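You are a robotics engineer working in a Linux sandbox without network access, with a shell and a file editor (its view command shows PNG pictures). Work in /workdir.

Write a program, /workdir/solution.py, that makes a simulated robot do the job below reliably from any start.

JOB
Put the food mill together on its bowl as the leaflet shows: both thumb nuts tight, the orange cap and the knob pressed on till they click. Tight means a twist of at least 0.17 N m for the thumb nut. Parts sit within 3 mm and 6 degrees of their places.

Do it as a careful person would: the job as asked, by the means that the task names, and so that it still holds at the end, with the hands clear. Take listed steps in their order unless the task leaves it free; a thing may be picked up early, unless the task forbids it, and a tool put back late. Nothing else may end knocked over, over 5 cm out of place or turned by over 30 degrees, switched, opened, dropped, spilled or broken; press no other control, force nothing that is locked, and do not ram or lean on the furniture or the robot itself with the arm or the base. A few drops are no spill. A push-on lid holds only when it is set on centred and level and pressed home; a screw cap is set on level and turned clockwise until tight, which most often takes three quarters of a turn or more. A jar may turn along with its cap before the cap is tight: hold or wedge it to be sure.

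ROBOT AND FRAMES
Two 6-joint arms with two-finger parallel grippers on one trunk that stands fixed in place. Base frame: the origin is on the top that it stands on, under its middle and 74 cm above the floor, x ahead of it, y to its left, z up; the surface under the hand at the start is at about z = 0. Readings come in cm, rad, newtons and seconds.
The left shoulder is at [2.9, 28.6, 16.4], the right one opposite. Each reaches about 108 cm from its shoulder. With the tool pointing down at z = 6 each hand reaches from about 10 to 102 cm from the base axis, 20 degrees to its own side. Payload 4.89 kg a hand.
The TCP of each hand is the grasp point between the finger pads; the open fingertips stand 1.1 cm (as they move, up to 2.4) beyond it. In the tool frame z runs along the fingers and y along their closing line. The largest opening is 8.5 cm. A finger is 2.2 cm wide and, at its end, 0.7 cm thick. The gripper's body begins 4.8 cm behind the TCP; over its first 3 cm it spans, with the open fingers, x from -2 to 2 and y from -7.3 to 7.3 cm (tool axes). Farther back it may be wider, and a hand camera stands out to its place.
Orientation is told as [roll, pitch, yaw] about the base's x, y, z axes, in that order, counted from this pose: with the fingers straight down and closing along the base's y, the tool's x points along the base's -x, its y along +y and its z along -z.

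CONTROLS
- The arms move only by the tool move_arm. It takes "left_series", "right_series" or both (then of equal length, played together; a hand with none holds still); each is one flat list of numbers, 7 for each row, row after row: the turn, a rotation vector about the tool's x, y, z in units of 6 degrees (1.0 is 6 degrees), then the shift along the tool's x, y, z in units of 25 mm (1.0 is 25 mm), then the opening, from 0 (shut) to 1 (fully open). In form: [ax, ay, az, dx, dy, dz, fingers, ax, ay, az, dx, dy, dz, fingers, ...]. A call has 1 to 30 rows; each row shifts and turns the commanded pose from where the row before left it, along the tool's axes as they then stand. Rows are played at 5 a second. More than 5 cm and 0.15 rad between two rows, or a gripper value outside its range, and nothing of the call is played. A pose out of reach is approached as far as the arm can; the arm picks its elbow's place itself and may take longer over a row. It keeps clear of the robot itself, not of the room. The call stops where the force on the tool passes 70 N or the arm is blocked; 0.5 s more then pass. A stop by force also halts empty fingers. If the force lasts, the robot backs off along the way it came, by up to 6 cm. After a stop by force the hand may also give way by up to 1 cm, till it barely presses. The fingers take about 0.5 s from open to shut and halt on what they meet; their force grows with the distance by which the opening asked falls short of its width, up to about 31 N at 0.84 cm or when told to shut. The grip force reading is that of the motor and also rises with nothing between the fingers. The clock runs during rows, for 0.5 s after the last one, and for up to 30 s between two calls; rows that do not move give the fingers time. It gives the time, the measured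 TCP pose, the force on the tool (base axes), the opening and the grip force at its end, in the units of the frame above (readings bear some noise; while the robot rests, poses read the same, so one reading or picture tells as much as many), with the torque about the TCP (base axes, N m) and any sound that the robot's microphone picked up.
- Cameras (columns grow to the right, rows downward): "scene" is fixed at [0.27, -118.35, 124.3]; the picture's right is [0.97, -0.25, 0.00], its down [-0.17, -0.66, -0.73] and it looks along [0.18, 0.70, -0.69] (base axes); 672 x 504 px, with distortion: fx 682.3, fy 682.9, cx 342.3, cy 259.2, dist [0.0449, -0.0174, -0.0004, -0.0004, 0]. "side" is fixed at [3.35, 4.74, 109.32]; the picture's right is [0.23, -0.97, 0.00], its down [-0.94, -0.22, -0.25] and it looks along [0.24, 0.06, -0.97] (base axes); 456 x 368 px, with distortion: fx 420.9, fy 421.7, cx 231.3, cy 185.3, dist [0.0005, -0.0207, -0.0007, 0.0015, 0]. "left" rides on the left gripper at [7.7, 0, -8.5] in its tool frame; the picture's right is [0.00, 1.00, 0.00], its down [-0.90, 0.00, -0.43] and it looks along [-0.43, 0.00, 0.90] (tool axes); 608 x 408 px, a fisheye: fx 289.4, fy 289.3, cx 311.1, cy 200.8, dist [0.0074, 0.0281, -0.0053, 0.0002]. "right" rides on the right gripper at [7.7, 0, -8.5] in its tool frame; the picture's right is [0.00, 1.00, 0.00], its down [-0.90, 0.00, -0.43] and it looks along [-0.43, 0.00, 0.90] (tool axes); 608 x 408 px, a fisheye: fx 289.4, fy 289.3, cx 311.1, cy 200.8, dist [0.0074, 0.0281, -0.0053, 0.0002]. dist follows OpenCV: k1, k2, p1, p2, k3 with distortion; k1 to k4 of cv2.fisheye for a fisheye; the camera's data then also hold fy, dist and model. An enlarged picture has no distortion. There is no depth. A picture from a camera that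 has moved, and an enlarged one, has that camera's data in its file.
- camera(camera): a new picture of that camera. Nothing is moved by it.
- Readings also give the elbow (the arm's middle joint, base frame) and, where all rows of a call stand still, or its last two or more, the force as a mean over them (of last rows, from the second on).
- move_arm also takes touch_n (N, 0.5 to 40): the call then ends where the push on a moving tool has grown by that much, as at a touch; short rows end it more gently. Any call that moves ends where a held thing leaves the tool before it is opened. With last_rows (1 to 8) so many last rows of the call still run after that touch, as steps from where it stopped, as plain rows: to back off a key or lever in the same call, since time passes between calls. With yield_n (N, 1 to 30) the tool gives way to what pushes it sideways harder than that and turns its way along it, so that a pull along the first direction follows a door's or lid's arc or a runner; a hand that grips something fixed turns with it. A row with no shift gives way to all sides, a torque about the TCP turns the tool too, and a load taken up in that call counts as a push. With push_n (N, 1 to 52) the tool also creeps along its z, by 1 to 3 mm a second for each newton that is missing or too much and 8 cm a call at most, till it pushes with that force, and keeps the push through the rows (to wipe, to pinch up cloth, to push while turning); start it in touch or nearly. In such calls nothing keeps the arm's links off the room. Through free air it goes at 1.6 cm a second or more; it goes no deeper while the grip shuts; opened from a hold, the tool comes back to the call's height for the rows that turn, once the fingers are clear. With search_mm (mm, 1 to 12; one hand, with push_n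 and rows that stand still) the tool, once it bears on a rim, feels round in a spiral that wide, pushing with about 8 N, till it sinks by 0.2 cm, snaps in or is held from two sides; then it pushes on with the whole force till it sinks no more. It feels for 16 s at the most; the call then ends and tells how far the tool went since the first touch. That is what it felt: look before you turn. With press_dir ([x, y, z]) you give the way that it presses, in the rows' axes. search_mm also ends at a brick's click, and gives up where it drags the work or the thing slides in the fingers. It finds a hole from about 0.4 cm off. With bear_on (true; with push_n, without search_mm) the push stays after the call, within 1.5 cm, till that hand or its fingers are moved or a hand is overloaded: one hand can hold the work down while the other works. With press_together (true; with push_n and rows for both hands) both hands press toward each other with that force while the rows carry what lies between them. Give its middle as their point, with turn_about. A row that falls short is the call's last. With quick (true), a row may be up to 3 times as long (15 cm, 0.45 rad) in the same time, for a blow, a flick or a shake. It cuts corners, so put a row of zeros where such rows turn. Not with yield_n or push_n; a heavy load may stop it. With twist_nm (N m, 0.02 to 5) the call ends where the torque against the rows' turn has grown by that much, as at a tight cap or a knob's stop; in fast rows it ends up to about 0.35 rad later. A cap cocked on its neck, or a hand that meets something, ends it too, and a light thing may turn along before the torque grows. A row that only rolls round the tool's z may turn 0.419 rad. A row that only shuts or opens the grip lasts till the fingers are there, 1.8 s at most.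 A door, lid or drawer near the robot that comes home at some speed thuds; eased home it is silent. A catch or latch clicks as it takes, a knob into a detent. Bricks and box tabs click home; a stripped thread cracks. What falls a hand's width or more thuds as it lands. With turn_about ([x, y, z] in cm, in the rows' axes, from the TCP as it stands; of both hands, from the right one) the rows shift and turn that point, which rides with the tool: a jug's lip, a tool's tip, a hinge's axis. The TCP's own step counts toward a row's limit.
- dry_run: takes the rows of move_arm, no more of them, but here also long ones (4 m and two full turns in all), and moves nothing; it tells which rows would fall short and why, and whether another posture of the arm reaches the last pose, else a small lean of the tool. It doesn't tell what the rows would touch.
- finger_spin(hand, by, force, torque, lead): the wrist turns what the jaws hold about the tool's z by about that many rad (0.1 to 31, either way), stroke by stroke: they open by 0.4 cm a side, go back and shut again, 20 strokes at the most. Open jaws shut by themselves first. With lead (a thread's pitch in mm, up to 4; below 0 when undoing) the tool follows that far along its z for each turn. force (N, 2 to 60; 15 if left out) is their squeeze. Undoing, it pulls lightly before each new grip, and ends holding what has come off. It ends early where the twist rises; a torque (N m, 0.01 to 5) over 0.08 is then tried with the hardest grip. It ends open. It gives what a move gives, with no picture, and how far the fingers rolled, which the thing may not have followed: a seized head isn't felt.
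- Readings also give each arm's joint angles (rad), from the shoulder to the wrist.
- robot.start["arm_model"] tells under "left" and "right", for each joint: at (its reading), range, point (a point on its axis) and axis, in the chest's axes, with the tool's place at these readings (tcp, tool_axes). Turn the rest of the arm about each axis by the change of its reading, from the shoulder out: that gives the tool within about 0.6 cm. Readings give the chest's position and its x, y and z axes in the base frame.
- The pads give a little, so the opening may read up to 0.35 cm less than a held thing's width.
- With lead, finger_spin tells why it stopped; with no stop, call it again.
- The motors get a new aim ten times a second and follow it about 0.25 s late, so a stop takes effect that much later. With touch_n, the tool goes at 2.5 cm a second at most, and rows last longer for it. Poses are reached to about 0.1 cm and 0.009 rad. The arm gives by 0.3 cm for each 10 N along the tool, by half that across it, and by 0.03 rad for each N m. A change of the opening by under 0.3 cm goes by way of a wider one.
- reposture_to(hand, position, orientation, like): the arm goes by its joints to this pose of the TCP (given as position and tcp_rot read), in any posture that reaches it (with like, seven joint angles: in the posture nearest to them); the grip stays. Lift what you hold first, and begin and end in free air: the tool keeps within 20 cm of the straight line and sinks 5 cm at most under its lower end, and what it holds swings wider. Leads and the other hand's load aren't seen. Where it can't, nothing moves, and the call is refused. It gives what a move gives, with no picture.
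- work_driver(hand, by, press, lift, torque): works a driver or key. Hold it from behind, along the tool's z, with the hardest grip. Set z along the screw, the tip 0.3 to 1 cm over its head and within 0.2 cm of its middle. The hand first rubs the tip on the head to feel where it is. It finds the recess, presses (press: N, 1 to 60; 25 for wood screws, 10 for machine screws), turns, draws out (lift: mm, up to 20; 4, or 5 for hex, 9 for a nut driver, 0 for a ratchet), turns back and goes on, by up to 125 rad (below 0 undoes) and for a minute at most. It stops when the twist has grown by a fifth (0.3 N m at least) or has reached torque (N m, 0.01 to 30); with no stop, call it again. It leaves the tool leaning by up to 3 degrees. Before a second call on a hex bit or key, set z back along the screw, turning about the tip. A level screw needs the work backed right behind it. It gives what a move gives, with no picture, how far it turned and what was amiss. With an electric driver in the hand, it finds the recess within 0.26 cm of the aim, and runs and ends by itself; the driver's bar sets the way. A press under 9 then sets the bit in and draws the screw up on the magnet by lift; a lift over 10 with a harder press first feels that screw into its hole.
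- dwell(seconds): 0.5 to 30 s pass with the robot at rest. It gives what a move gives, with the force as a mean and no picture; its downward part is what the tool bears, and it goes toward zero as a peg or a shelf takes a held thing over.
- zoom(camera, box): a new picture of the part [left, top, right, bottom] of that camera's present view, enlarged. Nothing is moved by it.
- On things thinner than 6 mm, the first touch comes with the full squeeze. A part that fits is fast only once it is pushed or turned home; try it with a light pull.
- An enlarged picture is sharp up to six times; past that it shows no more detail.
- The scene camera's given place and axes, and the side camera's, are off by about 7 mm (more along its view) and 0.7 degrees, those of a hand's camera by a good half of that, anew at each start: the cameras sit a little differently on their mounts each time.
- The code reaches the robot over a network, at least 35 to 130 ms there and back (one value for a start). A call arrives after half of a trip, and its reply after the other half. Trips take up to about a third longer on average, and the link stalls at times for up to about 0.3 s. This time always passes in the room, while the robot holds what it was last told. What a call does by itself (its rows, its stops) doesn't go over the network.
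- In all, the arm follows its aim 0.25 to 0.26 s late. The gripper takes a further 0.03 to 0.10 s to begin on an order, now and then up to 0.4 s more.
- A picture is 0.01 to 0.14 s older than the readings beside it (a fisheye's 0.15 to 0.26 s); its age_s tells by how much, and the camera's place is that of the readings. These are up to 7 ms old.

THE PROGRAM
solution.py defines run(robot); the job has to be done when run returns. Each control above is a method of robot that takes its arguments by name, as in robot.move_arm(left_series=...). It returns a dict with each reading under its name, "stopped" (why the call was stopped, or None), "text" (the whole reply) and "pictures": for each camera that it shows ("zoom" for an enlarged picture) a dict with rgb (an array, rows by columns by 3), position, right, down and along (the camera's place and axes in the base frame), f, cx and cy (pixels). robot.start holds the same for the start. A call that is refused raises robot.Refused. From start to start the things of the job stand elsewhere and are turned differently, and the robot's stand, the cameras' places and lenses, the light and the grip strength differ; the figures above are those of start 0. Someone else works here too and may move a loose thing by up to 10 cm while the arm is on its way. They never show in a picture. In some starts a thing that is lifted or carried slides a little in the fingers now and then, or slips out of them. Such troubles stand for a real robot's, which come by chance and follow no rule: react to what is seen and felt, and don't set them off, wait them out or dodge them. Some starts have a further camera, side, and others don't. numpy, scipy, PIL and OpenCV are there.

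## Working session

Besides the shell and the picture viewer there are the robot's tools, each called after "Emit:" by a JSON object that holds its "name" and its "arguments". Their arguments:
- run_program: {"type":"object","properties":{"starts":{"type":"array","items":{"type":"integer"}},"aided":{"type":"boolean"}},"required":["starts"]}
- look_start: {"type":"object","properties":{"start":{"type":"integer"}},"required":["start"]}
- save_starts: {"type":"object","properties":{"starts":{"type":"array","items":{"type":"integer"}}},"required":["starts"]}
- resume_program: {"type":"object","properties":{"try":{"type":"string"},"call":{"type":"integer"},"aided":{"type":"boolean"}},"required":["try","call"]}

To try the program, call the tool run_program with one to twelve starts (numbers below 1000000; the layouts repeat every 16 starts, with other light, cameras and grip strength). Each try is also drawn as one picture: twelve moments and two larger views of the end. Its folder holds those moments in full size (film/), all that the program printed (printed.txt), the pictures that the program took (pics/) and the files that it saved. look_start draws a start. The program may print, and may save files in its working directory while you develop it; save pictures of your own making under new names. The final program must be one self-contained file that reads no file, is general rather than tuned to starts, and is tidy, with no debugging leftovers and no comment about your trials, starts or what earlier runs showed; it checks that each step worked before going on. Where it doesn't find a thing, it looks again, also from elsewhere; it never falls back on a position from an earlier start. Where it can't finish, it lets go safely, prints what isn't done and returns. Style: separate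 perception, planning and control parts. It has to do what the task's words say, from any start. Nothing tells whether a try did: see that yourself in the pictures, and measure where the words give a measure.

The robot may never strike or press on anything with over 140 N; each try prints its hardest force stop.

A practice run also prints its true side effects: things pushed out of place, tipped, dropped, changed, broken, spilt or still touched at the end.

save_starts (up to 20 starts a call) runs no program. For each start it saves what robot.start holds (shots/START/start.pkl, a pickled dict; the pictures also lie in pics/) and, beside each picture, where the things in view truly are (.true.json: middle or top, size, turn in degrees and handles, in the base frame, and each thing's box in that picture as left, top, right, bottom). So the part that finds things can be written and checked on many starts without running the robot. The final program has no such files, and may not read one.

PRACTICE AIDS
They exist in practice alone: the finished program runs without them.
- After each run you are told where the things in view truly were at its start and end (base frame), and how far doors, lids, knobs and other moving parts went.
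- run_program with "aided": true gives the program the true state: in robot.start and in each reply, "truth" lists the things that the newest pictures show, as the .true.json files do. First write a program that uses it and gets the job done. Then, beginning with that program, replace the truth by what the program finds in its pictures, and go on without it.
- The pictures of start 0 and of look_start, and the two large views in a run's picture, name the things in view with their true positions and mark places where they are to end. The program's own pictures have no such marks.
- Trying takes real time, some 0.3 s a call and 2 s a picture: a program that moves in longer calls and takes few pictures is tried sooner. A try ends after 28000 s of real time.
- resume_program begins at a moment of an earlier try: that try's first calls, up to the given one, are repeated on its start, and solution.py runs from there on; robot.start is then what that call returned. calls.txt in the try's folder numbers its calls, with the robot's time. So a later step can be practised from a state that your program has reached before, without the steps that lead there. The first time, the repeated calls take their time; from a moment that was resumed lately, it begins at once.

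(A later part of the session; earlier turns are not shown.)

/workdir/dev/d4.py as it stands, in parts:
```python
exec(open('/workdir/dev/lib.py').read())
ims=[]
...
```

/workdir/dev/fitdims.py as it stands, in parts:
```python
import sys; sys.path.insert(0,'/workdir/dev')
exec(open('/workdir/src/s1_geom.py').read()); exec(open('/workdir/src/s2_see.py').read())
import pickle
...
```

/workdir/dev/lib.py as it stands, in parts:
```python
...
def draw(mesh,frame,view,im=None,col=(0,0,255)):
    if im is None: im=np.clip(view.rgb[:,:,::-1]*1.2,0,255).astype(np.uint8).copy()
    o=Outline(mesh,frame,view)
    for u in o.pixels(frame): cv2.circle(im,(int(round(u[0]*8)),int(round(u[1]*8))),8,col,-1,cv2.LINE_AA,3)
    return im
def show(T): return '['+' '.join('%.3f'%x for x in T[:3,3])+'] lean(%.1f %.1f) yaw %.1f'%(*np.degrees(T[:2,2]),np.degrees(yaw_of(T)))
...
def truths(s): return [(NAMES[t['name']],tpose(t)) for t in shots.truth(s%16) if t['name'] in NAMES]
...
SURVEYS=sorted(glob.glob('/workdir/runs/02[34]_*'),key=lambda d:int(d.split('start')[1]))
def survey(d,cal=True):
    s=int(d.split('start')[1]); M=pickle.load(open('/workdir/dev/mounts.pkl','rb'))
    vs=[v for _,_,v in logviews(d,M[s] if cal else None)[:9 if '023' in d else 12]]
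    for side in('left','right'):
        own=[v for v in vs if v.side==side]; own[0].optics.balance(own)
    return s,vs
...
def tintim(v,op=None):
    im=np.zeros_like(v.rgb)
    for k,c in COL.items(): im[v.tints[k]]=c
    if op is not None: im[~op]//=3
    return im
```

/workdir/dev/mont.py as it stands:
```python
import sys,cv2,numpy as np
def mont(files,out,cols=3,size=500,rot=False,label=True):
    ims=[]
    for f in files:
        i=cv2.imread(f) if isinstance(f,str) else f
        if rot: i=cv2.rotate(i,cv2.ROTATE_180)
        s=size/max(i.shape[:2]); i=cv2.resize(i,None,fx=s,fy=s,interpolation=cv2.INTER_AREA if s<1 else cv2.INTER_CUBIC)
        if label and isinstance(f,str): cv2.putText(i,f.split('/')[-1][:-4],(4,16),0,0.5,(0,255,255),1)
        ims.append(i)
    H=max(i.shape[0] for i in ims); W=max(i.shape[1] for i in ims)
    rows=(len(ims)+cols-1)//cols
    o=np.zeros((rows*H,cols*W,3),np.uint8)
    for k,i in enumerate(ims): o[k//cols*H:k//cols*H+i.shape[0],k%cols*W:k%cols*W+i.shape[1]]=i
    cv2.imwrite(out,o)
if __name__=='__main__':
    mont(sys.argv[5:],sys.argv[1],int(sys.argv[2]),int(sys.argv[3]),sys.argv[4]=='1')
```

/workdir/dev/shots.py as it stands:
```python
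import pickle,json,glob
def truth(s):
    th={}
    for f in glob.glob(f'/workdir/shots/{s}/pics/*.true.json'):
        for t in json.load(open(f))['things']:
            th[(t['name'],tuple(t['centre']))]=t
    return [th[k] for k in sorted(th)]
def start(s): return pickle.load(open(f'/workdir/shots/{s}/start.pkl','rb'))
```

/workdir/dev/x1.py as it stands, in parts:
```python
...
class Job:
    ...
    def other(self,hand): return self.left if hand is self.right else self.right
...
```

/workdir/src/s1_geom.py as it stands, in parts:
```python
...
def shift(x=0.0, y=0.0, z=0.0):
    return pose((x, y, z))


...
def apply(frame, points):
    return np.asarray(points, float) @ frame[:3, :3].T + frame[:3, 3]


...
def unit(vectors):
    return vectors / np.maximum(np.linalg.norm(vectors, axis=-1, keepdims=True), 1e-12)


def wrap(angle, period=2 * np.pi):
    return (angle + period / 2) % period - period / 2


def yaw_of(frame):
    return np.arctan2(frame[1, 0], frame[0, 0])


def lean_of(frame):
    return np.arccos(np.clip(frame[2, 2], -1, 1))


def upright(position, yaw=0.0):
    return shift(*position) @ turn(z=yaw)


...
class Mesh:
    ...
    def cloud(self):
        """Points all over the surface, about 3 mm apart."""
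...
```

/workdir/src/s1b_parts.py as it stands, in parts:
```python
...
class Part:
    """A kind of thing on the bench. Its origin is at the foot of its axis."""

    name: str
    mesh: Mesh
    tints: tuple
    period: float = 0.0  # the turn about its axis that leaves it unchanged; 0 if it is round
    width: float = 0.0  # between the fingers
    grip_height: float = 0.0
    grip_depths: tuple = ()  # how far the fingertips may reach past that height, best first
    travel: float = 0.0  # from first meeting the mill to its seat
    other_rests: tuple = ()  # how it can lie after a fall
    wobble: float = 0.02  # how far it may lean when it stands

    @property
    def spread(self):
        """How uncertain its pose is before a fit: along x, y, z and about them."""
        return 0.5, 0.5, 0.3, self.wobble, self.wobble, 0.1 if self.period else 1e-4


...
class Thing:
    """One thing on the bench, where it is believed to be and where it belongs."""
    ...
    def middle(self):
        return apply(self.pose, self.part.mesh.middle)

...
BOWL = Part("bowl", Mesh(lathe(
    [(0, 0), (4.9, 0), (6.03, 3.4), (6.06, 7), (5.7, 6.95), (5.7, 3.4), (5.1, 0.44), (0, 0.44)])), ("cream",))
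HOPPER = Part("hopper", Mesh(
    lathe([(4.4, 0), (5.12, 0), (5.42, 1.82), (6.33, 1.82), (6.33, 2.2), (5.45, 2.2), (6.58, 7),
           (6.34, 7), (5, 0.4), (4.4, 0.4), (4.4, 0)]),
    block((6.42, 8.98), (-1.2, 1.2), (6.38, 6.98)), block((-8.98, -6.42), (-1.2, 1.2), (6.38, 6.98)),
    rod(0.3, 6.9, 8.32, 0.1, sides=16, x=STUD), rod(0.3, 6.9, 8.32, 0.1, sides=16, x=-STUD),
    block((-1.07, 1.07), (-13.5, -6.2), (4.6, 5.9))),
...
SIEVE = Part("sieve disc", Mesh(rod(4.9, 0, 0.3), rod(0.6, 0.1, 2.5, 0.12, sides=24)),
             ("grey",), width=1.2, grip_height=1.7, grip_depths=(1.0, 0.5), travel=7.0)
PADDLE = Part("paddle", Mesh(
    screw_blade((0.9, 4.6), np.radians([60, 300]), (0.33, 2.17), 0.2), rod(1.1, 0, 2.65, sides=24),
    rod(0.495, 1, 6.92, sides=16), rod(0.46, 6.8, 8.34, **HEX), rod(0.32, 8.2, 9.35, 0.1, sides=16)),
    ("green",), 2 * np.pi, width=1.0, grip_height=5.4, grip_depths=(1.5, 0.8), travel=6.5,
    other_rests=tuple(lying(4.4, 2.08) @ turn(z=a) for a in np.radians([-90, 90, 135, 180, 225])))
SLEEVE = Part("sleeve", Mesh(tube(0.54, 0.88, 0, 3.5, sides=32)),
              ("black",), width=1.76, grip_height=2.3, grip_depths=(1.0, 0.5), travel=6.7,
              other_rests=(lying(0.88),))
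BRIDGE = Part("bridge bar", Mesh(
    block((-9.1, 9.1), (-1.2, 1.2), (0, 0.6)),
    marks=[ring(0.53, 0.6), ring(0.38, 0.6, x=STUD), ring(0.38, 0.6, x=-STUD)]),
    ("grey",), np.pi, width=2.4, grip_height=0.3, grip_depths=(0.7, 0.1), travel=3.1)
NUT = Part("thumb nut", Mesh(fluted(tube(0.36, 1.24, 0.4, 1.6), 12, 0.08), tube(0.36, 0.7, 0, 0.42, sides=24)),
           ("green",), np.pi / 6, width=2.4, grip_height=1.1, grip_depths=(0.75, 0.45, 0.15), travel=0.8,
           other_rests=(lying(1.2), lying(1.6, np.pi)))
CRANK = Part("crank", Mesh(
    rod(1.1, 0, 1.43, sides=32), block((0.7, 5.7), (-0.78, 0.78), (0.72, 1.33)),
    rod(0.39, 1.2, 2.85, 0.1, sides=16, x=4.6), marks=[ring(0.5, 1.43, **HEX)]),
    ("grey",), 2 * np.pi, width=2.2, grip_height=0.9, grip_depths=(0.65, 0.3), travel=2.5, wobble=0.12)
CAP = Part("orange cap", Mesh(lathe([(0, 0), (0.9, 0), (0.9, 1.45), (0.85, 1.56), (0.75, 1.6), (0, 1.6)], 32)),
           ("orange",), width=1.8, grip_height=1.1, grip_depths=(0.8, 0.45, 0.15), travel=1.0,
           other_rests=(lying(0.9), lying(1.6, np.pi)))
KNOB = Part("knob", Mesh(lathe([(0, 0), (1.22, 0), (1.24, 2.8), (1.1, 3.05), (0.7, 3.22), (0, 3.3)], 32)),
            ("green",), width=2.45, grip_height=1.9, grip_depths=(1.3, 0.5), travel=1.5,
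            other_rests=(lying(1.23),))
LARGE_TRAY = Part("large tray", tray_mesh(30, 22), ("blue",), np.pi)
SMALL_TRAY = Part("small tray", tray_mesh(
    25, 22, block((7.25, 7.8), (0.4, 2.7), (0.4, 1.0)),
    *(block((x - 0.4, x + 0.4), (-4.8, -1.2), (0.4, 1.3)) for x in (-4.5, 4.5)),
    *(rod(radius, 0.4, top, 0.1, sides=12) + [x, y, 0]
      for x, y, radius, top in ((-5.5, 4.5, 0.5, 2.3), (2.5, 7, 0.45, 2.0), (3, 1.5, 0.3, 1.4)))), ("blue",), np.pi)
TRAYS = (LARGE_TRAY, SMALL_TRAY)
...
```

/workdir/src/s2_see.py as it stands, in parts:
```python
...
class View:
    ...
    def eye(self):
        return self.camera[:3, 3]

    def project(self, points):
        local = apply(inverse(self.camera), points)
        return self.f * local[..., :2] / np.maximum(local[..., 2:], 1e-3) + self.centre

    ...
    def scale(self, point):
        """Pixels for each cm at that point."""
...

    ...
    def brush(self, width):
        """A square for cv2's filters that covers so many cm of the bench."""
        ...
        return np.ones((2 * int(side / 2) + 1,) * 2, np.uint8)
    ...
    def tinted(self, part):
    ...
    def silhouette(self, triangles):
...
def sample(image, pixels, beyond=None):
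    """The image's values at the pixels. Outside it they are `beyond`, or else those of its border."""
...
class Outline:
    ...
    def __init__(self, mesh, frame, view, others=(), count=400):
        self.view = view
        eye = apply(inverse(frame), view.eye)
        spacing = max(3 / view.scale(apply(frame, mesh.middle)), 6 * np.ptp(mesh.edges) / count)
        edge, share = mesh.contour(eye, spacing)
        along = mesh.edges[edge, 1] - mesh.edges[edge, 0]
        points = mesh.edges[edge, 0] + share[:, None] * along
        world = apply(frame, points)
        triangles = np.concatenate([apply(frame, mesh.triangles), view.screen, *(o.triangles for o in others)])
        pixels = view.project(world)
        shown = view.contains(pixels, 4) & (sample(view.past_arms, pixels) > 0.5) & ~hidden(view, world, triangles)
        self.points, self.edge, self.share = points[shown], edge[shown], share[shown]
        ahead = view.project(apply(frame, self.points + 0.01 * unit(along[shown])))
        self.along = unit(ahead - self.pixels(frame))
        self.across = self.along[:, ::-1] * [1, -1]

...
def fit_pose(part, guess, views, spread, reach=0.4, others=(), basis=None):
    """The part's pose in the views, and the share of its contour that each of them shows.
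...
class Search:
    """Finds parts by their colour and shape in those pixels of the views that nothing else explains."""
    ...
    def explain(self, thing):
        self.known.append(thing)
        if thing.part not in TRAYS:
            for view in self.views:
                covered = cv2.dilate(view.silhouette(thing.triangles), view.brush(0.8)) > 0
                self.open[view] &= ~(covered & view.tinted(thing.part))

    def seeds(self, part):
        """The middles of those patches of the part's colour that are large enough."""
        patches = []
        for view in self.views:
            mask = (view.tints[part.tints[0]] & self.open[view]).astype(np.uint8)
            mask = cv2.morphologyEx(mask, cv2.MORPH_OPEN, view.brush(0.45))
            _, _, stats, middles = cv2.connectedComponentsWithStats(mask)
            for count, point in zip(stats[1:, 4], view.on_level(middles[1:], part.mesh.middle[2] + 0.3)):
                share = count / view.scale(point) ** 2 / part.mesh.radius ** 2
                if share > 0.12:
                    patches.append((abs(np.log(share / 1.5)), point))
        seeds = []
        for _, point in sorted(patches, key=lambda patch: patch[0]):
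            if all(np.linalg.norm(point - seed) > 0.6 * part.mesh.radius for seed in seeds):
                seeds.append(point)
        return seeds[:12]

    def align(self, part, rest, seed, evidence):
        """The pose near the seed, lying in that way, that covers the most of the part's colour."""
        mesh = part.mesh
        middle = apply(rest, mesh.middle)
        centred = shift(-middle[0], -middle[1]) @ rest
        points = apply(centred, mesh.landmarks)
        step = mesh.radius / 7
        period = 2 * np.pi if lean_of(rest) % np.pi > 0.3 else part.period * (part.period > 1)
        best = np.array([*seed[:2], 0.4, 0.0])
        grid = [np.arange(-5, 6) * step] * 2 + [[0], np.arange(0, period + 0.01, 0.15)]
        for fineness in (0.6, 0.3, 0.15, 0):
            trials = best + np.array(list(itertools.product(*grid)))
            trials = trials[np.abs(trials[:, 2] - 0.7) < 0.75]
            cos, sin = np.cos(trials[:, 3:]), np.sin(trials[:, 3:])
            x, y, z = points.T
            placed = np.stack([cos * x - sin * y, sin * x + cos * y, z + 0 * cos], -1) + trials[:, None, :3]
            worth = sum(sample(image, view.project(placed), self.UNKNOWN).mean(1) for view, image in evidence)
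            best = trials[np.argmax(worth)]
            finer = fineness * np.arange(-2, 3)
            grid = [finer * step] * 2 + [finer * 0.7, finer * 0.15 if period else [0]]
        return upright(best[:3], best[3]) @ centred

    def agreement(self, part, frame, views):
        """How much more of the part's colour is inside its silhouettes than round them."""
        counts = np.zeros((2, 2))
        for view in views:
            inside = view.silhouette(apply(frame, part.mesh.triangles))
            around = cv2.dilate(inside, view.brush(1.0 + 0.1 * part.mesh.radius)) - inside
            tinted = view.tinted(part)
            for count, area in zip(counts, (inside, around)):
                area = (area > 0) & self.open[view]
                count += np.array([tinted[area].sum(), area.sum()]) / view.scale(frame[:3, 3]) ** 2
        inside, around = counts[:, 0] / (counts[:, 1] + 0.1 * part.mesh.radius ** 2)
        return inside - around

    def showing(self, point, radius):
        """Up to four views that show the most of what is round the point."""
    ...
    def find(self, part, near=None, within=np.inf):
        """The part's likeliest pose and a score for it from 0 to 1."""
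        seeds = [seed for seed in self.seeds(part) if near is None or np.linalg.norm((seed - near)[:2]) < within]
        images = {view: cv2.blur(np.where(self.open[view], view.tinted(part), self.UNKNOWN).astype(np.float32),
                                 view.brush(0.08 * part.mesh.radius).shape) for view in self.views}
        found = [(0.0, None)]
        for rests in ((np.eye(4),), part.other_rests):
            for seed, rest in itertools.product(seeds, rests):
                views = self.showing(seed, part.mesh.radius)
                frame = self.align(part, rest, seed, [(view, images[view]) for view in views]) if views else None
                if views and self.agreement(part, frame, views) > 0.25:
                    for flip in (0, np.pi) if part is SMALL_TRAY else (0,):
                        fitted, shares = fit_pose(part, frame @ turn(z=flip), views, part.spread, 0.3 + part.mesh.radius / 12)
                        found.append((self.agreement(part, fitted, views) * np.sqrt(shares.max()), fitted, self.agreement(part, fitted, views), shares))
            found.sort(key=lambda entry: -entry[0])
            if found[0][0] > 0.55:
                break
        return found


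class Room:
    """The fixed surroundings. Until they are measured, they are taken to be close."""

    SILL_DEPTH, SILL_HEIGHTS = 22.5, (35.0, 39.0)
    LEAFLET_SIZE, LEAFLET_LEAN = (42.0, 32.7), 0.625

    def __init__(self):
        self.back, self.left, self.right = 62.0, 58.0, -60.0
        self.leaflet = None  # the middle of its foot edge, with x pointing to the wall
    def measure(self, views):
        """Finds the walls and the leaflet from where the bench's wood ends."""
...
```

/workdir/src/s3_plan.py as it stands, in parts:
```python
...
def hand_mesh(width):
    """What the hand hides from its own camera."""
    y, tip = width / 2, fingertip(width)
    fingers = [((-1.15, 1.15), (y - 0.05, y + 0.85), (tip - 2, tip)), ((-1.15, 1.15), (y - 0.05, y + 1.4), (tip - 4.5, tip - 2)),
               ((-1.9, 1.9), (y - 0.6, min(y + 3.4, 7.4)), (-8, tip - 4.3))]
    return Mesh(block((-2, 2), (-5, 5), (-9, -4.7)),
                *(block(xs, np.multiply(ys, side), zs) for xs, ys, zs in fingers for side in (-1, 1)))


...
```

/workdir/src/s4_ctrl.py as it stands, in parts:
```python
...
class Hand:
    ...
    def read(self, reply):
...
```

View /workdir/v/b.png

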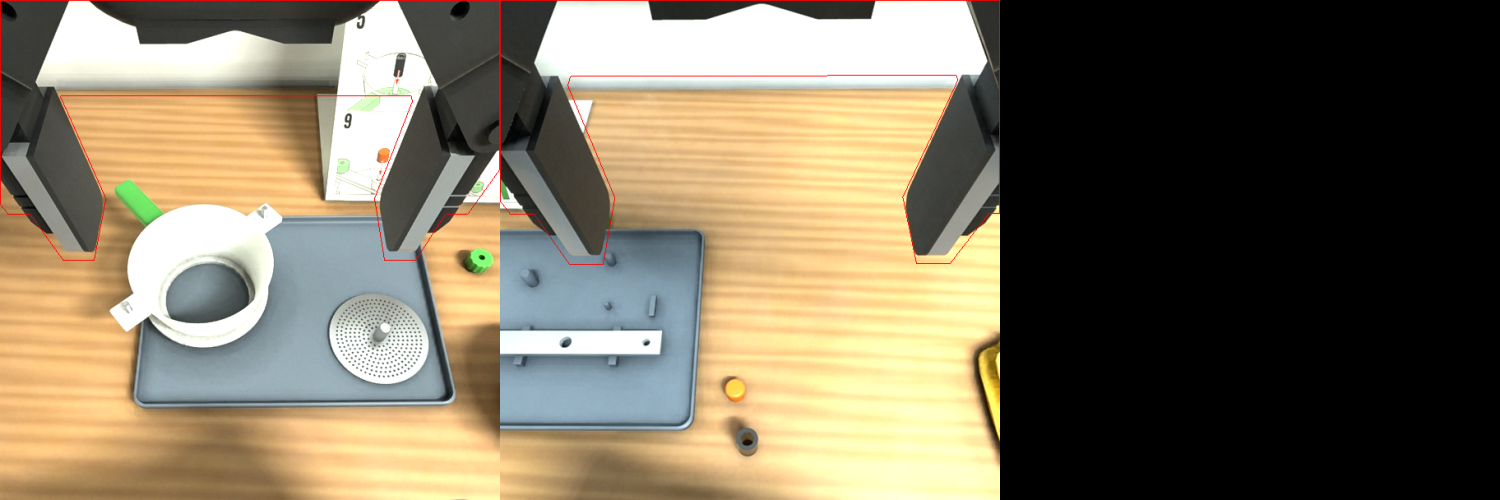

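```bash
cd /workdir && sed -i 's/block((-2, 2), (-5, 5), (-9, -4.7))/block((-1.7, 1.7), (-5, 5), (-9, -5.4))/' src/s3_plan.py && cat > dev/d5.py <<'E'
exec(open('/workdir/dev/lib.py').read())
cal=int(sys.argv[1]); sel=[int(a) for a in sys.argv[2:]]
for d in SURVEYS:
    if sel and int(d[-2:]) not in sel: continue
    s,vs=survey(d,cal); room=Room(); t0=time.time(); room.measure(vs); tr=truths(s)
    S=Search(vs,room); out=[]
    for part in (BOWL,HOPPER,SIEVE,BRIDGE,PADDLE,CRANK,KNOB,NUT,NUT,CAP,SLEEVE,LARGE_TRAY,SMALL_TRAY):
        f=S.find(part); ps=[p for q,p in tr if q is part]
        if f[0][1] is None: out.append(part.name+' NONE'); continue
        S.explain(Thing(part,pose=f[0][1]))
        if not ps: continue
        p=min(ps,key=lambda p:np.linalg.norm(p[:3,3]-f[0][1][:3,3])); e=f[0][1][:3,3]-p[:3,3]
        dy=np.degrees(wrap(yaw_of(f[0][1])-yaw_of(p),2*np.pi if part is SMALL_TRAY else part.period)) if part.period>1 else 0
        wrong=max([x[0] for x in f if x[1] is None or min(np.linalg.norm(x[1][:3,3]-p[:3,3]) for p in ps)>2])
        bad=np.linalg.norm(e[:2])>(.4 if cal else 1.2) or abs(dy)>5 or (cal and abs(e[2])>.4)
        out.append('%s %.2f/%.2f'%(part.name.split()[-1][:4],f[0][0],wrong)+(' !%s y%.0f'%(e.round(1),dy) if bad else ''))
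    print(s,'t%.0f'%(time.time()-t0),' '.join(out),flush=True)
E
(python3 dev/d5.py 1 32 33 34 35 36 37 38 39 > /tmp/a.txt 2>&1 &  python3 dev/d5.py 1 40 41 42 43 44 45 46 47 > /tmp/b.txt 2>&1; wait); cat /tmp/a.txt /tmp/b.txt
```

```text
32 t17 bowl 0.78/0.00 hopp 0.84/0.00 disc 0.92/0.21 bar 0.77/0.00 ![ 0.2 -0.2 -0.5] y-1 padd 0.32/0.32 ![1.5 2.  4.3] y11 cran 0.60/0.60 ![ 2.8 -3.9 -0.9] y-179 knob 0.89/0.50 nut 0.87/0.32 ![ 0.3  0.  -0.5] y0 nut 0.78/0.32 cap 0.82/0.32 slee 0.66/0.31 tray 0.76/0.67 tray 0.63/0.63 ![ 1.6 49.4 -0. ] y1
33 t16 bowl 0.81/0.00 hopp 0.83/0.00 disc 0.94/0.29 bar 0.81/0.43 padd 0.36/0.36 ![-1.  -3.   4.1] y13 cran 0.73/0.33 knob 0.90/0.90 ![ 3.3 22.  -0.9] y0 nut 0.87/0.69 nut 0.69/0.69 ![-1.1 -7.8  0.1] y0 cap 0.78/0.00 slee 0.76/0.49 tray 0.76/0.42 tray 0.73/0.61 ![ 0.1 -0.1 -0.3] y-180
34 t16 bowl 0.76/0.22 hopp 0.81/0.00 disc 0.93/0.52 bar 0.81/0.21 padd 0.25/0.25 ![-2.1 -0.4  5. ] y-121 cran 0.68/0.35 knob 0.63/0.57 ![-0.1  0.   1. ] y0 nut 0.89/0.47 nut 0.84/0.47 cap 0.85/0.30 slee 0.72/0.38 tray 0.72/0.56 tray 0.56/0.56 ![ 1.5 52.1  0.1] y-179
35 t11 bowl 0.83/0.00 hopp 0.75/0.00 ![-0.3 -0.1  0.2] y179 disc 0.95/0.00 bar 0.80/0.00 padd 0.86/0.20 cran 0.40/0.40 ![ 4.9  0.7 -0.2] y-177 knob 0.85/0.83 nut 0.88/0.00 nut 0.83/0.00 cap 0.85/0.33 slee 0.82/0.39 tray 0.67/0.54 tray 0.54/0.54 ![ 0.2 54.7 -0.6] y174
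36 t12 bowl 0.82/0.00 hopp 0.81/0.00 ![-0.4 -0.1  0.2] y-1 disc 0.94/0.00 bar 0.77/0.00 padd 0.86/0.00 cran 0.78/0.00 knob 0.89/0.50 nut 0.88/0.00 nut 0.87/0.00 cap 0.90/0.40 slee 0.70/0.33 tray 0.72/0.48 tray 0.74/0.58
37 t11 bowl 0.84/0.00 hopp 0.83/0.00 disc 0.94/0.42 bar 0.81/0.33 ![ 0.3  0.  -0.5] y-0 padd 0.78/0.00 cran 0.75/0.38 knob 0.91/0.89 nut 0.87/0.00 nut 0.84/0.00 cap 0.86/0.22 slee 0.80/0.35 tray 0.67/0.57 tray 0.63/0.63 ![ 0.4 52.   0.1] y1
38 t19 bowl 0.83/0.00 hopp 0.79/0.00 ![-0.2 -0.1  0. ] y179 disc 0.94/0.19 bar 0.80/0.00 padd 0.43/0.43 ![3.5 0.5 4.8] y145 cran 0.71/0.38 knob 0.85/0.60 nut 0.88/0.48 nut 0.87/0.48 cap 0.84/0.00 slee 0.71/0.54 tray 0.73/0.42 tray 0.77/0.60
39 t11 bowl 0.84/0.00 hopp 0.83/0.00 disc 0.93/0.30 bar 0.81/0.44 padd 0.78/0.00 cran 0.61/0.61 ![ 3.8 -2.4 -0. ] y-176 knob 0.90/0.90 nut 0.88/0.00 nut 0.86/0.00 cap 0.87/0.00 slee 0.79/0.48 tray 0.78/0.44 tray 0.74/0.65
40 t16 bowl 0.79/0.00 hopp 0.81/0.15 disc 0.94/0.26 bar 0.81/0.00 padd 0.85/0.00 cran 0.81/0.00 knob 0.89/0.85 nut 0.85/0.00 nut 0.75/0.00 cap 0.73/0.35 slee 0.72/0.30 tray 0.72/0.39 tray 0.60/0.60 ![ 0.1 51.3 -0.2] y177
41 t14 bowl 0.82/0.00 hopp 0.83/0.14 disc 0.95/0.31 bar 0.83/0.44 padd 0.80/0.00 cran 0.79/0.35 knob 0.90/0.55 ![-0.1 -0.4 -0.5] y0 nut 0.87/0.00 nut 0.87/0.00 cap 0.71/0.00 slee 0.37/0.37 tray 0.65/0.65 ![-1.5 49.4  0.8] y-180
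42 t12 bowl 0.81/0.00 hopp 0.82/0.00 disc 0.92/0.00 bar 0.81/0.17 ![ 0.2 -0.  -0.5] y-1 padd 0.79/0.00 cran 0.77/0.00 knob 0.90/0.90 ![ 5.3 15.7  0.3] y0 nut 0.88/0.79 nut 0.79/0.79 ![ -5.4 -15.7   1.3] y0 cap 0.65/0.34 slee 0.69/0.29 ![ 0.4  0.2 -0.6] y0 tray 0.74/0.70 tray 0.58/0.58 ![ 1.  50.7 -0.3] y3
43 t12 bowl 0.85/0.00 hopp 0.80/0.00 disc 0.93/0.37 bar 0.83/0.43 padd 0.81/0.00 cran 0.60/0.60 ![ 1.2 -4.4 -0.2] y-178 knob 0.89/0.84 nut 0.90/0.00 nut 0.84/0.00 cap 0.82/0.00 slee 0.69/0.52 tray 0.79/0.24 tray 0.74/0.62
44 t16 bowl 0.81/0.00 hopp 0.80/0.00 disc 0.94/0.22 bar 0.80/0.00 padd 0.43/0.43 ![ 1.8 -3.   4.9] y142 cran 0.79/0.00 knob 0.89/0.67 nut 0.91/0.21 nut 0.87/0.21 cap 0.90/0.39 slee 0.68/0.36 tray 0.70/0.46 tray 0.72/0.61 ![ 0.1  0.1 -0.4] y0
45 t14 bowl 0.81/0.00 hopp 0.63/0.00 ![-0.1 -0.  -0. ] y-88 disc 0.94/0.24 bar 0.85/0.22 padd 0.85/0.15 cran 0.73/0.41 knob 0.86/0.69 nut 0.86/0.23 nut 0.81/0.23 cap 0.70/0.25 slee 0.45/0.41 tray 0.74/0.46 tray 0.51/0.51 ![-0.7 54.1  1.5] y-176
46 t9 bowl 0.85/0.00 hopp 0.78/0.00 disc 0.93/0.41 bar 0.79/0.37 padd 0.69/0.00 cran 0.78/0.43 knob 0.87/0.86 nut 0.87/0.00 nut 0.83/0.00 cap 0.88/0.00 slee 0.77/0.43 tray 0.73/0.46 ![ 0.2  0.2 -0.5] y0 tray 0.58/0.58 ![ 0.9 47.7 -0.5] y-178
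47 t15 bowl 0.84/0.00 hopp 0.84/0.19 disc 0.94/0.32 bar 0.78/0.41 padd 0.77/0.00 cran 0.72/0.32 knob 0.89/0.86 nut 0.87/0.00 nut 0.85/0.00 cap 0.86/0.29 slee 0.75/0.48 tray 0.74/0.57 tray 0.63/0.63 ![ 0.4 52.5 -0.3] y-177
```

```bash
cd /workdir && python3 - <<'E'
p='src/s2_see.py'; s=open(p).read()
old=s[s.index('    def align(self'):s.index('    def agreement(')]
new='''    def align(self, part, rest, seed, evidence):
        """Poses near the seed that lie in that way and cover the most of the part's colour.

        There is one for each quarter turn, since a part can look much the same turned round.
        """
        centred = shift(*-apply(rest, part.mesh.cloud.mean(0))[:2]) @ rest
        x, y, z = apply(centred, part.mesh.landmarks).T
        step = part.mesh.radius / 7

        def best(*ranges):
            trials = np.array(list(itertools.product(*ranges)))
            cos, sin = np.cos(trials[:, 3:]), np.sin(trials[:, 3:])
            points = np.stack([cos * x - sin * y, sin * x + cos * y, z + 0 * cos], -1) + trials[:, None, :3]
            worth = sum(sample(image, view.project(points), self.UNKNOWN).mean(1) for view, image in evidence)
            return trials[np.argmax(worth)]

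        period = 2 * np.pi if np.sin(lean_of(rest)) > 0.3 else part.period * (part.period > 1)
        turns, grid = np.arange(0, period + 0.01, 0.15), np.arange(-5, 6) * step
        frames = []
        for yaws in np.array_split(turns, max(round(2 * period / np.pi), 1)):
            place = best(seed[0] + grid, seed[1] + grid, part.levels[-1:], yaws)
            for fineness in (0.6, 0.3, 0.15):
                finer = fineness * np.arange(-2, 3)
                place = best(place[0] + finer * step, place[1] + finer * step, part.levels,
                             place[3] + 0.15 * finer if period else [0])
            frames.append(upright(place[:3], place[3]) @ centred)
        return frames

'''
s=s.replace(old,new)
s=s.replace('part.mesh.middle[2] + 0.3)','part.mesh.cloud[:, 2].mean() + 0.3)')
s=s.replace('''        if thing.part not in TRAYS:
            for view in self.views:
                covered = cv2.dilate(view.silhouette(thing.triangles), view.brush(0.8)) > 0
                self.open[view] &= ~(covered & view.tinted(thing.part))
''','''        for view in self.views:
            covered = cv2.dilate(view.silhouette(thing.triangles), view.brush(0.8)) > 0
            self.open[view] &= ~(covered & view.tinted(thing.part))
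''')
old=s[s.index('        found = [(0.0, None)]'):s.index('class Room:')]
new='''        found = [(0.0, None)]
        spread = np.multiply(part.spread, [1, 1, 0.03, 0.3, 0.3, 1])
        for rests in ((np.eye(4),), part.other_rests):
            for seed, rest in itertools.product(seeds, rests):
                views = self.showing(seed, part.mesh.radius)
                frames = self.align(part, rest, seed, [(view, images[view]) for view in views]) if views else []
                rough = [self.agreement(part, frame, views) for frame in frames]
                for frame, agreement in zip(frames, rough):
                    if agreement > max(0.25, 0.75 * max(rough)):
                        frame, shares = fit_pose(part, frame, views, spread, 0.3 + part.mesh.radius / 12, self.known)
                        share = np.average(shares, weights=shares + 1e-9)
                        found.append((self.agreement(part, frame, views) * np.sqrt(share), frame))
            found.sort(key=lambda entry: -entry[0])
            if found[0][0] > 0.55:
                break
        return found


'''
s=s.replace(old,new)
s=s.replace('''        triangles = np.concatenate([apply(frame, mesh.triangles), view.screen, *(o.triangles for o in others)])
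''','''        sight = world.mean(0) - view.eye
        in_line = [other.triangles for other in others if np.linalg.norm(np.cross(other.middle - view.eye, unit(sight)))
                   < other.part.mesh.radius + mesh.radius]
        triangles = np.concatenate([apply(frame, mesh.triangles), view.screen, *in_line])
''')
open(p,'w').write(s)
p='src/s1b_parts.py'; s=open(p).read()
s=s.replace('''    wobble: float = 0.02  # how far it may lean when it stands
''','''    wobble: float = 0.02  # how far it may lean when it stands
    levels: tuple = (0.0, 0.4)  # the heights that it may stand at
''')
s=s.replace('travel=3.1)','travel=3.1, levels=(0.0, 0.4, 0.9, 1.3))').replace('wobble=0.12)','wobble=0.3, levels=(0.0, 1.0, 0.4))')
s=s.replace('("blue",), np.pi)\nSMALL','("blue",), np.pi, levels=(0.0,))\nSMALL').replace('("blue",), np.pi)\nTRAYS','("blue",), 2 * np.pi, levels=(0.0,))\nTRAYS')
open(p,'w').write(s)
E
sed -i 's/if x\[1\] is None or min(np.linalg.norm(x\[1\]\[:3,3\]-p\[:3,3\]) for p in ps)>2\]/if x[1] is None or min(np.linalg.norm(x[1][:3,3]-p[:3,3]) for p in ps)>2 or part.period>1 and abs(wrap(yaw_of(x[1])-yaw_of(p),part.period))>.5]/' dev/d5.py
cat > dev/par.sh <<'E'
cd /workdir; s=$1; shift; (python3 $s $@ 32 33 34 35 36 37 38 39 > /tmp/a.txt 2>&1 &  python3 $s $@ 40 41 42 43 44 45 46 47 > /tmp/b.txt 2>&1; wait); cat /tmp/a.txt /tmp/b.txt
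E
bash dev/par.sh dev/d5.py 1
```

```text
32 t24 bowl 0.77/0.00 hopp 0.75/0.60 ![ 0.1  0.2 -0.4] y-1 disc 0.80/0.20 ![ 0.1  0.1 -0.4] y0 bar 0.75/0.00 ![ 0.5 -0.6 -1.3] y-1 padd 0.36/0.36 ![3.4 0.9 4.4] y114 cran 0.59/0.54 ![ 0.7 -0.1 -0.1] y-5 knob 0.85/0.45 nut 0.76/0.38 nut 0.65/0.38 cap 0.75/0.32 slee 0.60/0.31 tray 0.76/0.66 tray 0.75/0.00
33 t21 bowl 0.80/0.00 hopp 0.76/0.69 ![ 0.   0.  -0.4] y0 disc 0.81/0.29 ![-0.  -0.  -0.4] y0 bar 0.75/0.43 ![ 0.5 -0.1 -1.3] y0 padd 0.75/0.00 ![ 0.1 -0.2 -0.4] y-6 cran 0.66/0.56 knob 0.81/0.81 ![ 3.2 22.  -0.1] y0 nut 0.84/0.66 nut 0.66/0.66 ![-1.1 -7.8  0. ] y0 cap 0.73/0.00 slee 0.75/0.63 tray 0.76/0.36 tray 0.74/0.69
34 t30 bowl 0.73/0.19 hopp 0.71/0.59 ![ 0.1  0.1 -0.4] y-0 disc 0.90/0.47 bar 0.75/0.19 ![ 0.6  0.5 -1.3] y-0 padd 0.64/0.00 cran 0.67/0.53 knob 0.60/0.48 ![-0.4 -0.   0.3] y0 nut 0.87/0.00 nut 0.84/0.00 cap 0.84/0.29 slee 0.71/0.34 tray 0.75/0.39 tray 0.70/0.67
35 t21 bowl 0.81/0.00 hopp 0.72/0.65 ![ 0.1  0.1 -0.4] y-0 disc 0.78/0.00 ![ 0.1  0.1 -0.4] y0 bar 0.74/0.00 ![ 0.5  0.3 -1.3] y0 padd 0.84/0.68 cran 0.54/0.39 knob 0.79/0.61 nut 0.86/0.00 nut 0.82/0.00 cap 0.83/0.31 slee 0.71/0.36 ![ 0.1  0.  -0.4] y0 tray 0.74/0.48 tray 0.74/0.48
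36 t21 bowl 0.80/0.00 hopp 0.69/0.64 ![-0.   0.1 -0.4] y-1 disc 0.80/0.00 ![ 0.   0.2 -0.4] y0 bar 0.73/0.00 ![ 0.4  0.5 -1.3] y-0 padd 0.85/0.24 cran 0.74/0.61 ![-0.   0.   0.4] y1 knob 0.85/0.48 nut 0.87/0.00 nut 0.87/0.00 cap 0.88/0.40 slee 0.67/0.30 ![-0.5  0.1  0.3] y0 tray 0.75/0.44 tray 0.74/0.69
37 t20 bowl 0.83/0.00 hopp 0.75/0.59 ![ 0.2  0.2 -0.4] y1 disc 0.79/0.39 ![ 0.1  0.1 -0.4] y0 bar 0.76/0.32 ![ 0.6  0.2 -1.3] y0 padd 0.76/0.00 cran 0.71/0.59 knob 0.84/0.84 nut 0.86/0.00 nut 0.83/0.00 cap 0.85/0.20 slee 0.71/0.29 ![ 0.2  0.1 -0.4] y0 tray 0.70/0.63 ![-0.1  0.5  0. ] y1 tray 0.74/0.00
38 t26 bowl 0.80/0.00 hopp 0.77/0.72 ![ 0.2 -0.1 -0.4] y-0 disc 0.82/0.19 ![ 0.  -0.  -0.4] y0 bar 0.75/0.19 ![ 0.5  0.  -1.3] y0 padd 0.87/0.41 cran 0.68/0.55 knob 0.81/0.52 nut 0.86/0.00 nut 0.85/0.00 cap 0.81/0.00 slee 0.68/0.58 ![ 0.1  0.  -0.4] y0 tray 0.76/0.55 tray 0.76/0.71
39 t27 bowl 0.83/0.00 hopp 0.74/0.58 ![-0.   0.1 -0.4] y0 disc 0.81/0.32 ![ 0.1  0.  -0.4] y0 bar 0.74/0.43 ![ 0.6 -0.  -1.3] y-0 padd 0.74/0.00 ![ 0.2 -0.  -0.4] y1 cran 0.73/0.59 knob 0.86/0.82 nut 0.85/0.00 nut 0.85/0.00 cap 0.86/0.00 slee 0.77/0.44 tray 0.77/0.41 tray 0.74/0.71
40 t22 bowl 0.75/0.00 hopp 0.54/0.54 ![-0.   0.1 -0.4] y-91 disc 0.82/0.00 ![ 0.1  0.  -0.4] y0 bar 0.74/0.00 ![ 0.3  0.5 -1.3] y-0 padd 0.69/0.16 ![ 0.1 -0.1 -0.4] y2 cran 0.77/0.63 knob 0.85/0.73 nut 0.83/0.00 nut 0.74/0.00 cap 0.73/0.28 slee 0.65/0.29 tray 0.72/0.40 tray 0.75/0.70
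41 t25 bowl 0.79/0.00 hopp 0.77/0.64 ![-0.   0.  -0.4] y0 disc 0.78/0.30 ![-0.  -0.  -0.4] y0 bar 0.72/0.42 ![ 0.1  0.2 -1.3] y-0 padd 0.71/0.00 cran 0.80/0.63 ![-0.   0.   1.4] y1 knob 0.85/0.46 nut 0.84/0.00 nut 0.84/0.00 cap 0.70/0.00 slee 0.38/0.38 ![ 1.7 49.8  0.8] y0 tray 0.77/0.68
42 t23 bowl 0.80/0.00 hopp 0.72/0.66 ![ 0.1  0.2 -0.4] y1 disc 0.79/0.00 ![ 0.1  0.1 -0.4] y0 bar 0.76/0.16 ![ 0.6  0.2 -1.3] y-0 padd 0.74/0.00 cran 0.75/0.59 knob 0.84/0.69 nut 0.84/0.00 nut 0.82/0.00 cap 0.64/0.28 slee 0.60/0.26 tray 0.74/0.65 tray 0.75/0.69
43 t29 bowl 0.83/0.00 hopp 0.70/0.57 ![ 0.   0.  -0.4] y-1 disc 0.84/0.37 ![ 0.1  0.  -0.4] y0 bar 0.75/0.42 ![ 0.4 -0.1 -1.3] y-0 padd 0.77/0.00 ![ 0.2 -0.  -0.4] y1 cran 0.59/0.56 knob 0.88/0.61 nut 0.81/0.00 nut 0.78/0.00 cap 0.81/0.00 slee 0.51/0.50 tray 0.80/0.34 tray 0.76/0.70
44 t26 bowl 0.77/0.00 hopp 0.53/0.53 ![ 0.   0.1 -0.4] y-95 disc 0.78/0.19 ![ 0.1  0.1 -0.4] y0 bar 0.75/0.00 ![ 0.6  0.4 -1.3] y-0 padd 0.85/0.23 cran 0.77/0.63 knob 0.84/0.50 nut 0.84/0.00 nut 0.83/0.00 cap 0.88/0.35 slee 0.66/0.26 ![ 0.1 -0.  -0.4] y0 tray 0.70/0.42 tray 0.73/0.68
45 t27 bowl 0.78/0.00 hopp 0.60/0.60 ![-0.   0.  -0.4] y179 disc 0.78/0.23 ![ 0.  -0.  -0.4] y0 bar 0.76/0.14 ![ 0.4  0.1 -1.3] y-0 padd 0.83/0.23 ![ 0.1 -0.2 -0.4] y-2 cran 0.73/0.63 knob 0.77/0.56 nut 0.81/0.15 nut 0.80/0.15 cap 0.68/0.23 slee 0.44/0.41 tray 0.75/0.42 tray 0.76/0.66
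46 t19 bowl 0.83/0.00 hopp 0.65/0.65 ![ 0.1  0.1 -0.4] y-180 disc 0.86/0.40 ![ 0.2  0.  -0.4] y0 bar 0.75/0.37 ![ 0.6 -0.1 -1.3] y0 padd 0.68/0.00 cran 0.75/0.57 knob 0.86/0.77 nut 0.87/0.00 nut 0.79/0.00 cap 0.86/0.00 slee 0.72/0.43 tray 0.73/0.47 tray 0.74/0.00
47 t24 bowl 0.83/0.00 hopp 0.75/0.59 ![ 0.1  0.1 -0.4] y0 disc 0.82/0.32 ![ 0.1 -0.1 -0.4] y0 bar 0.74/0.38 ![ 0.5  0.3 -1.3] y-0 padd 0.71/0.00 ![ 0.1 -0.1 -0.4] y1 cran 0.71/0.58 knob 0.85/0.64 nut 0.83/0.00 nut 0.82/0.00 cap 0.85/0.33 slee 0.73/0.43 tray 0.76/0.51 tray 0.74/0.00
```

```bash
cd /workdir && cat > dev/d6.py <<'E'
exec(open('/workdir/dev/lib.py').read())
ims=[]
for a in sys.argv[1:]:
    n,pn=a.split(':'); part=globals()[pn]
    s,vs=survey([d for d in SURVEYS if d.endswith(n)][0]); room=Room(); room.measure(vs); S=Search(vs,room)
    for q,p in truths(s):
        if q is not part and q not in TRAYS and q.mesh.radius>part.mesh.radius: S.explain(Thing(q,pose=p))
    f=S.find(part); p=[p for q,p in truths(s) if q is part][0]; c=apply(p,part.mesh.middle)
    sh=S.showing(c,part.mesh.radius); print(a,[(round(x[0],2),x[1] is not None and show(x[1])) for x in f[:4]],'true',show(p),S.agreement(part,p,sh),fit_pose(part,p,sh,part.spread)[1])
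    for v in (sh*2)[:2]:
        u=v.project(c); r=int(v.scale(c)*part.mesh.radius*1.3)+5
        for im in (draw(part.mesh,f[0][1],v) if f[0][1] is not None else v.rgb[:,:,::-1].copy(),tintim(v,S.open[v])):
            ims.append(cv2.getRectSubPix(im,(2*r,2*r),tuple(u.tolist()))[::-1,::-1].copy())
mont(ims,'v/a.png',4,330)
E
python3 dev/d6.py 40:HOPPER 45:HOPPER 32:PADDLE 41:SLEEVE
```

```text
40:HOPPER [(np.float64(0.54), '[36.753 46.071 0.023] lean(0.1 0.3) yaw 175.9'), (np.float64(0.54), '[36.750 46.069 0.023] lean(0.1 0.3) yaw 175.9'), (np.float64(0.52), '[36.799 46.124 -0.004] lean(0.2 0.1) yaw 0.4'), (np.float64(0.52), '[36.796 46.123 -0.003] lean(0.2 0.1) yaw 0.3')] true [36.755 46.019 0.440] lean(0.0 0.0) yaw -93.0 0.8724072726289455 [0.704 0.71  0.747 0.788]
45:HOPPER [(np.float64(0.6), '[28.787 38.373 -0.002] lean(-0.3 0.1) yaw 1.4'), (np.float64(0.57), '[28.795 38.360 0.024] lean(-0.4 0.2) yaw -86.3'), (np.float64(0.57), '[28.795 38.360 0.024] lean(-0.4 0.2) yaw -86.3'), (np.float64(0.56), '[28.778 38.358 -0.003] lean(-0.1 0.2) yaw 93.5')] true [28.821 38.342 0.440] lean(0.0 0.0) yaw -178.0 0.8953011871970284 [0.695 0.705 0.764]
32:PADDLE [(np.float64(0.36), '[14.597 -9.598 4.409] lean(-42.6 -26.0) yaw -84.6'), (np.float64(0.35), '[11.795 -10.093 0.001] lean(0.2 -0.1) yaw -121.7'), (np.float64(0.33), '[12.717 -7.968 4.403] lean(-26.0 -42.7) yaw -121.3'), (np.float64(0.31), '[12.793 -8.149 4.401] lean(-28.0 -41.4) yaw 171.9')] true [11.213 -10.526 0.025] lean(0.0 0.0) yaw 161.0 0.7076799876175074 [0.93  0.922]
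41:SLEEVE [(np.float64(0.44), '[25.121 -27.212 0.896] lean(-6.7 56.9) yaw -86.0'), (np.float64(0.43), '[25.154 -27.206 0.894] lean(-7.5 56.8) yaw -84.6'), (np.float64(0.38), '[29.373 48.802 0.881] lean(5.0 -57.1) yaw 102.7'), (np.float64(0.36), '[29.171 47.557 0.880] lean(48.0 31.3) yaw 41.1')] true [27.500 -2.200 0.050] lean(0.0 0.0) yaw 0.0 0.38282802393782994 [0.912 0.9   0.902 0.902]
```

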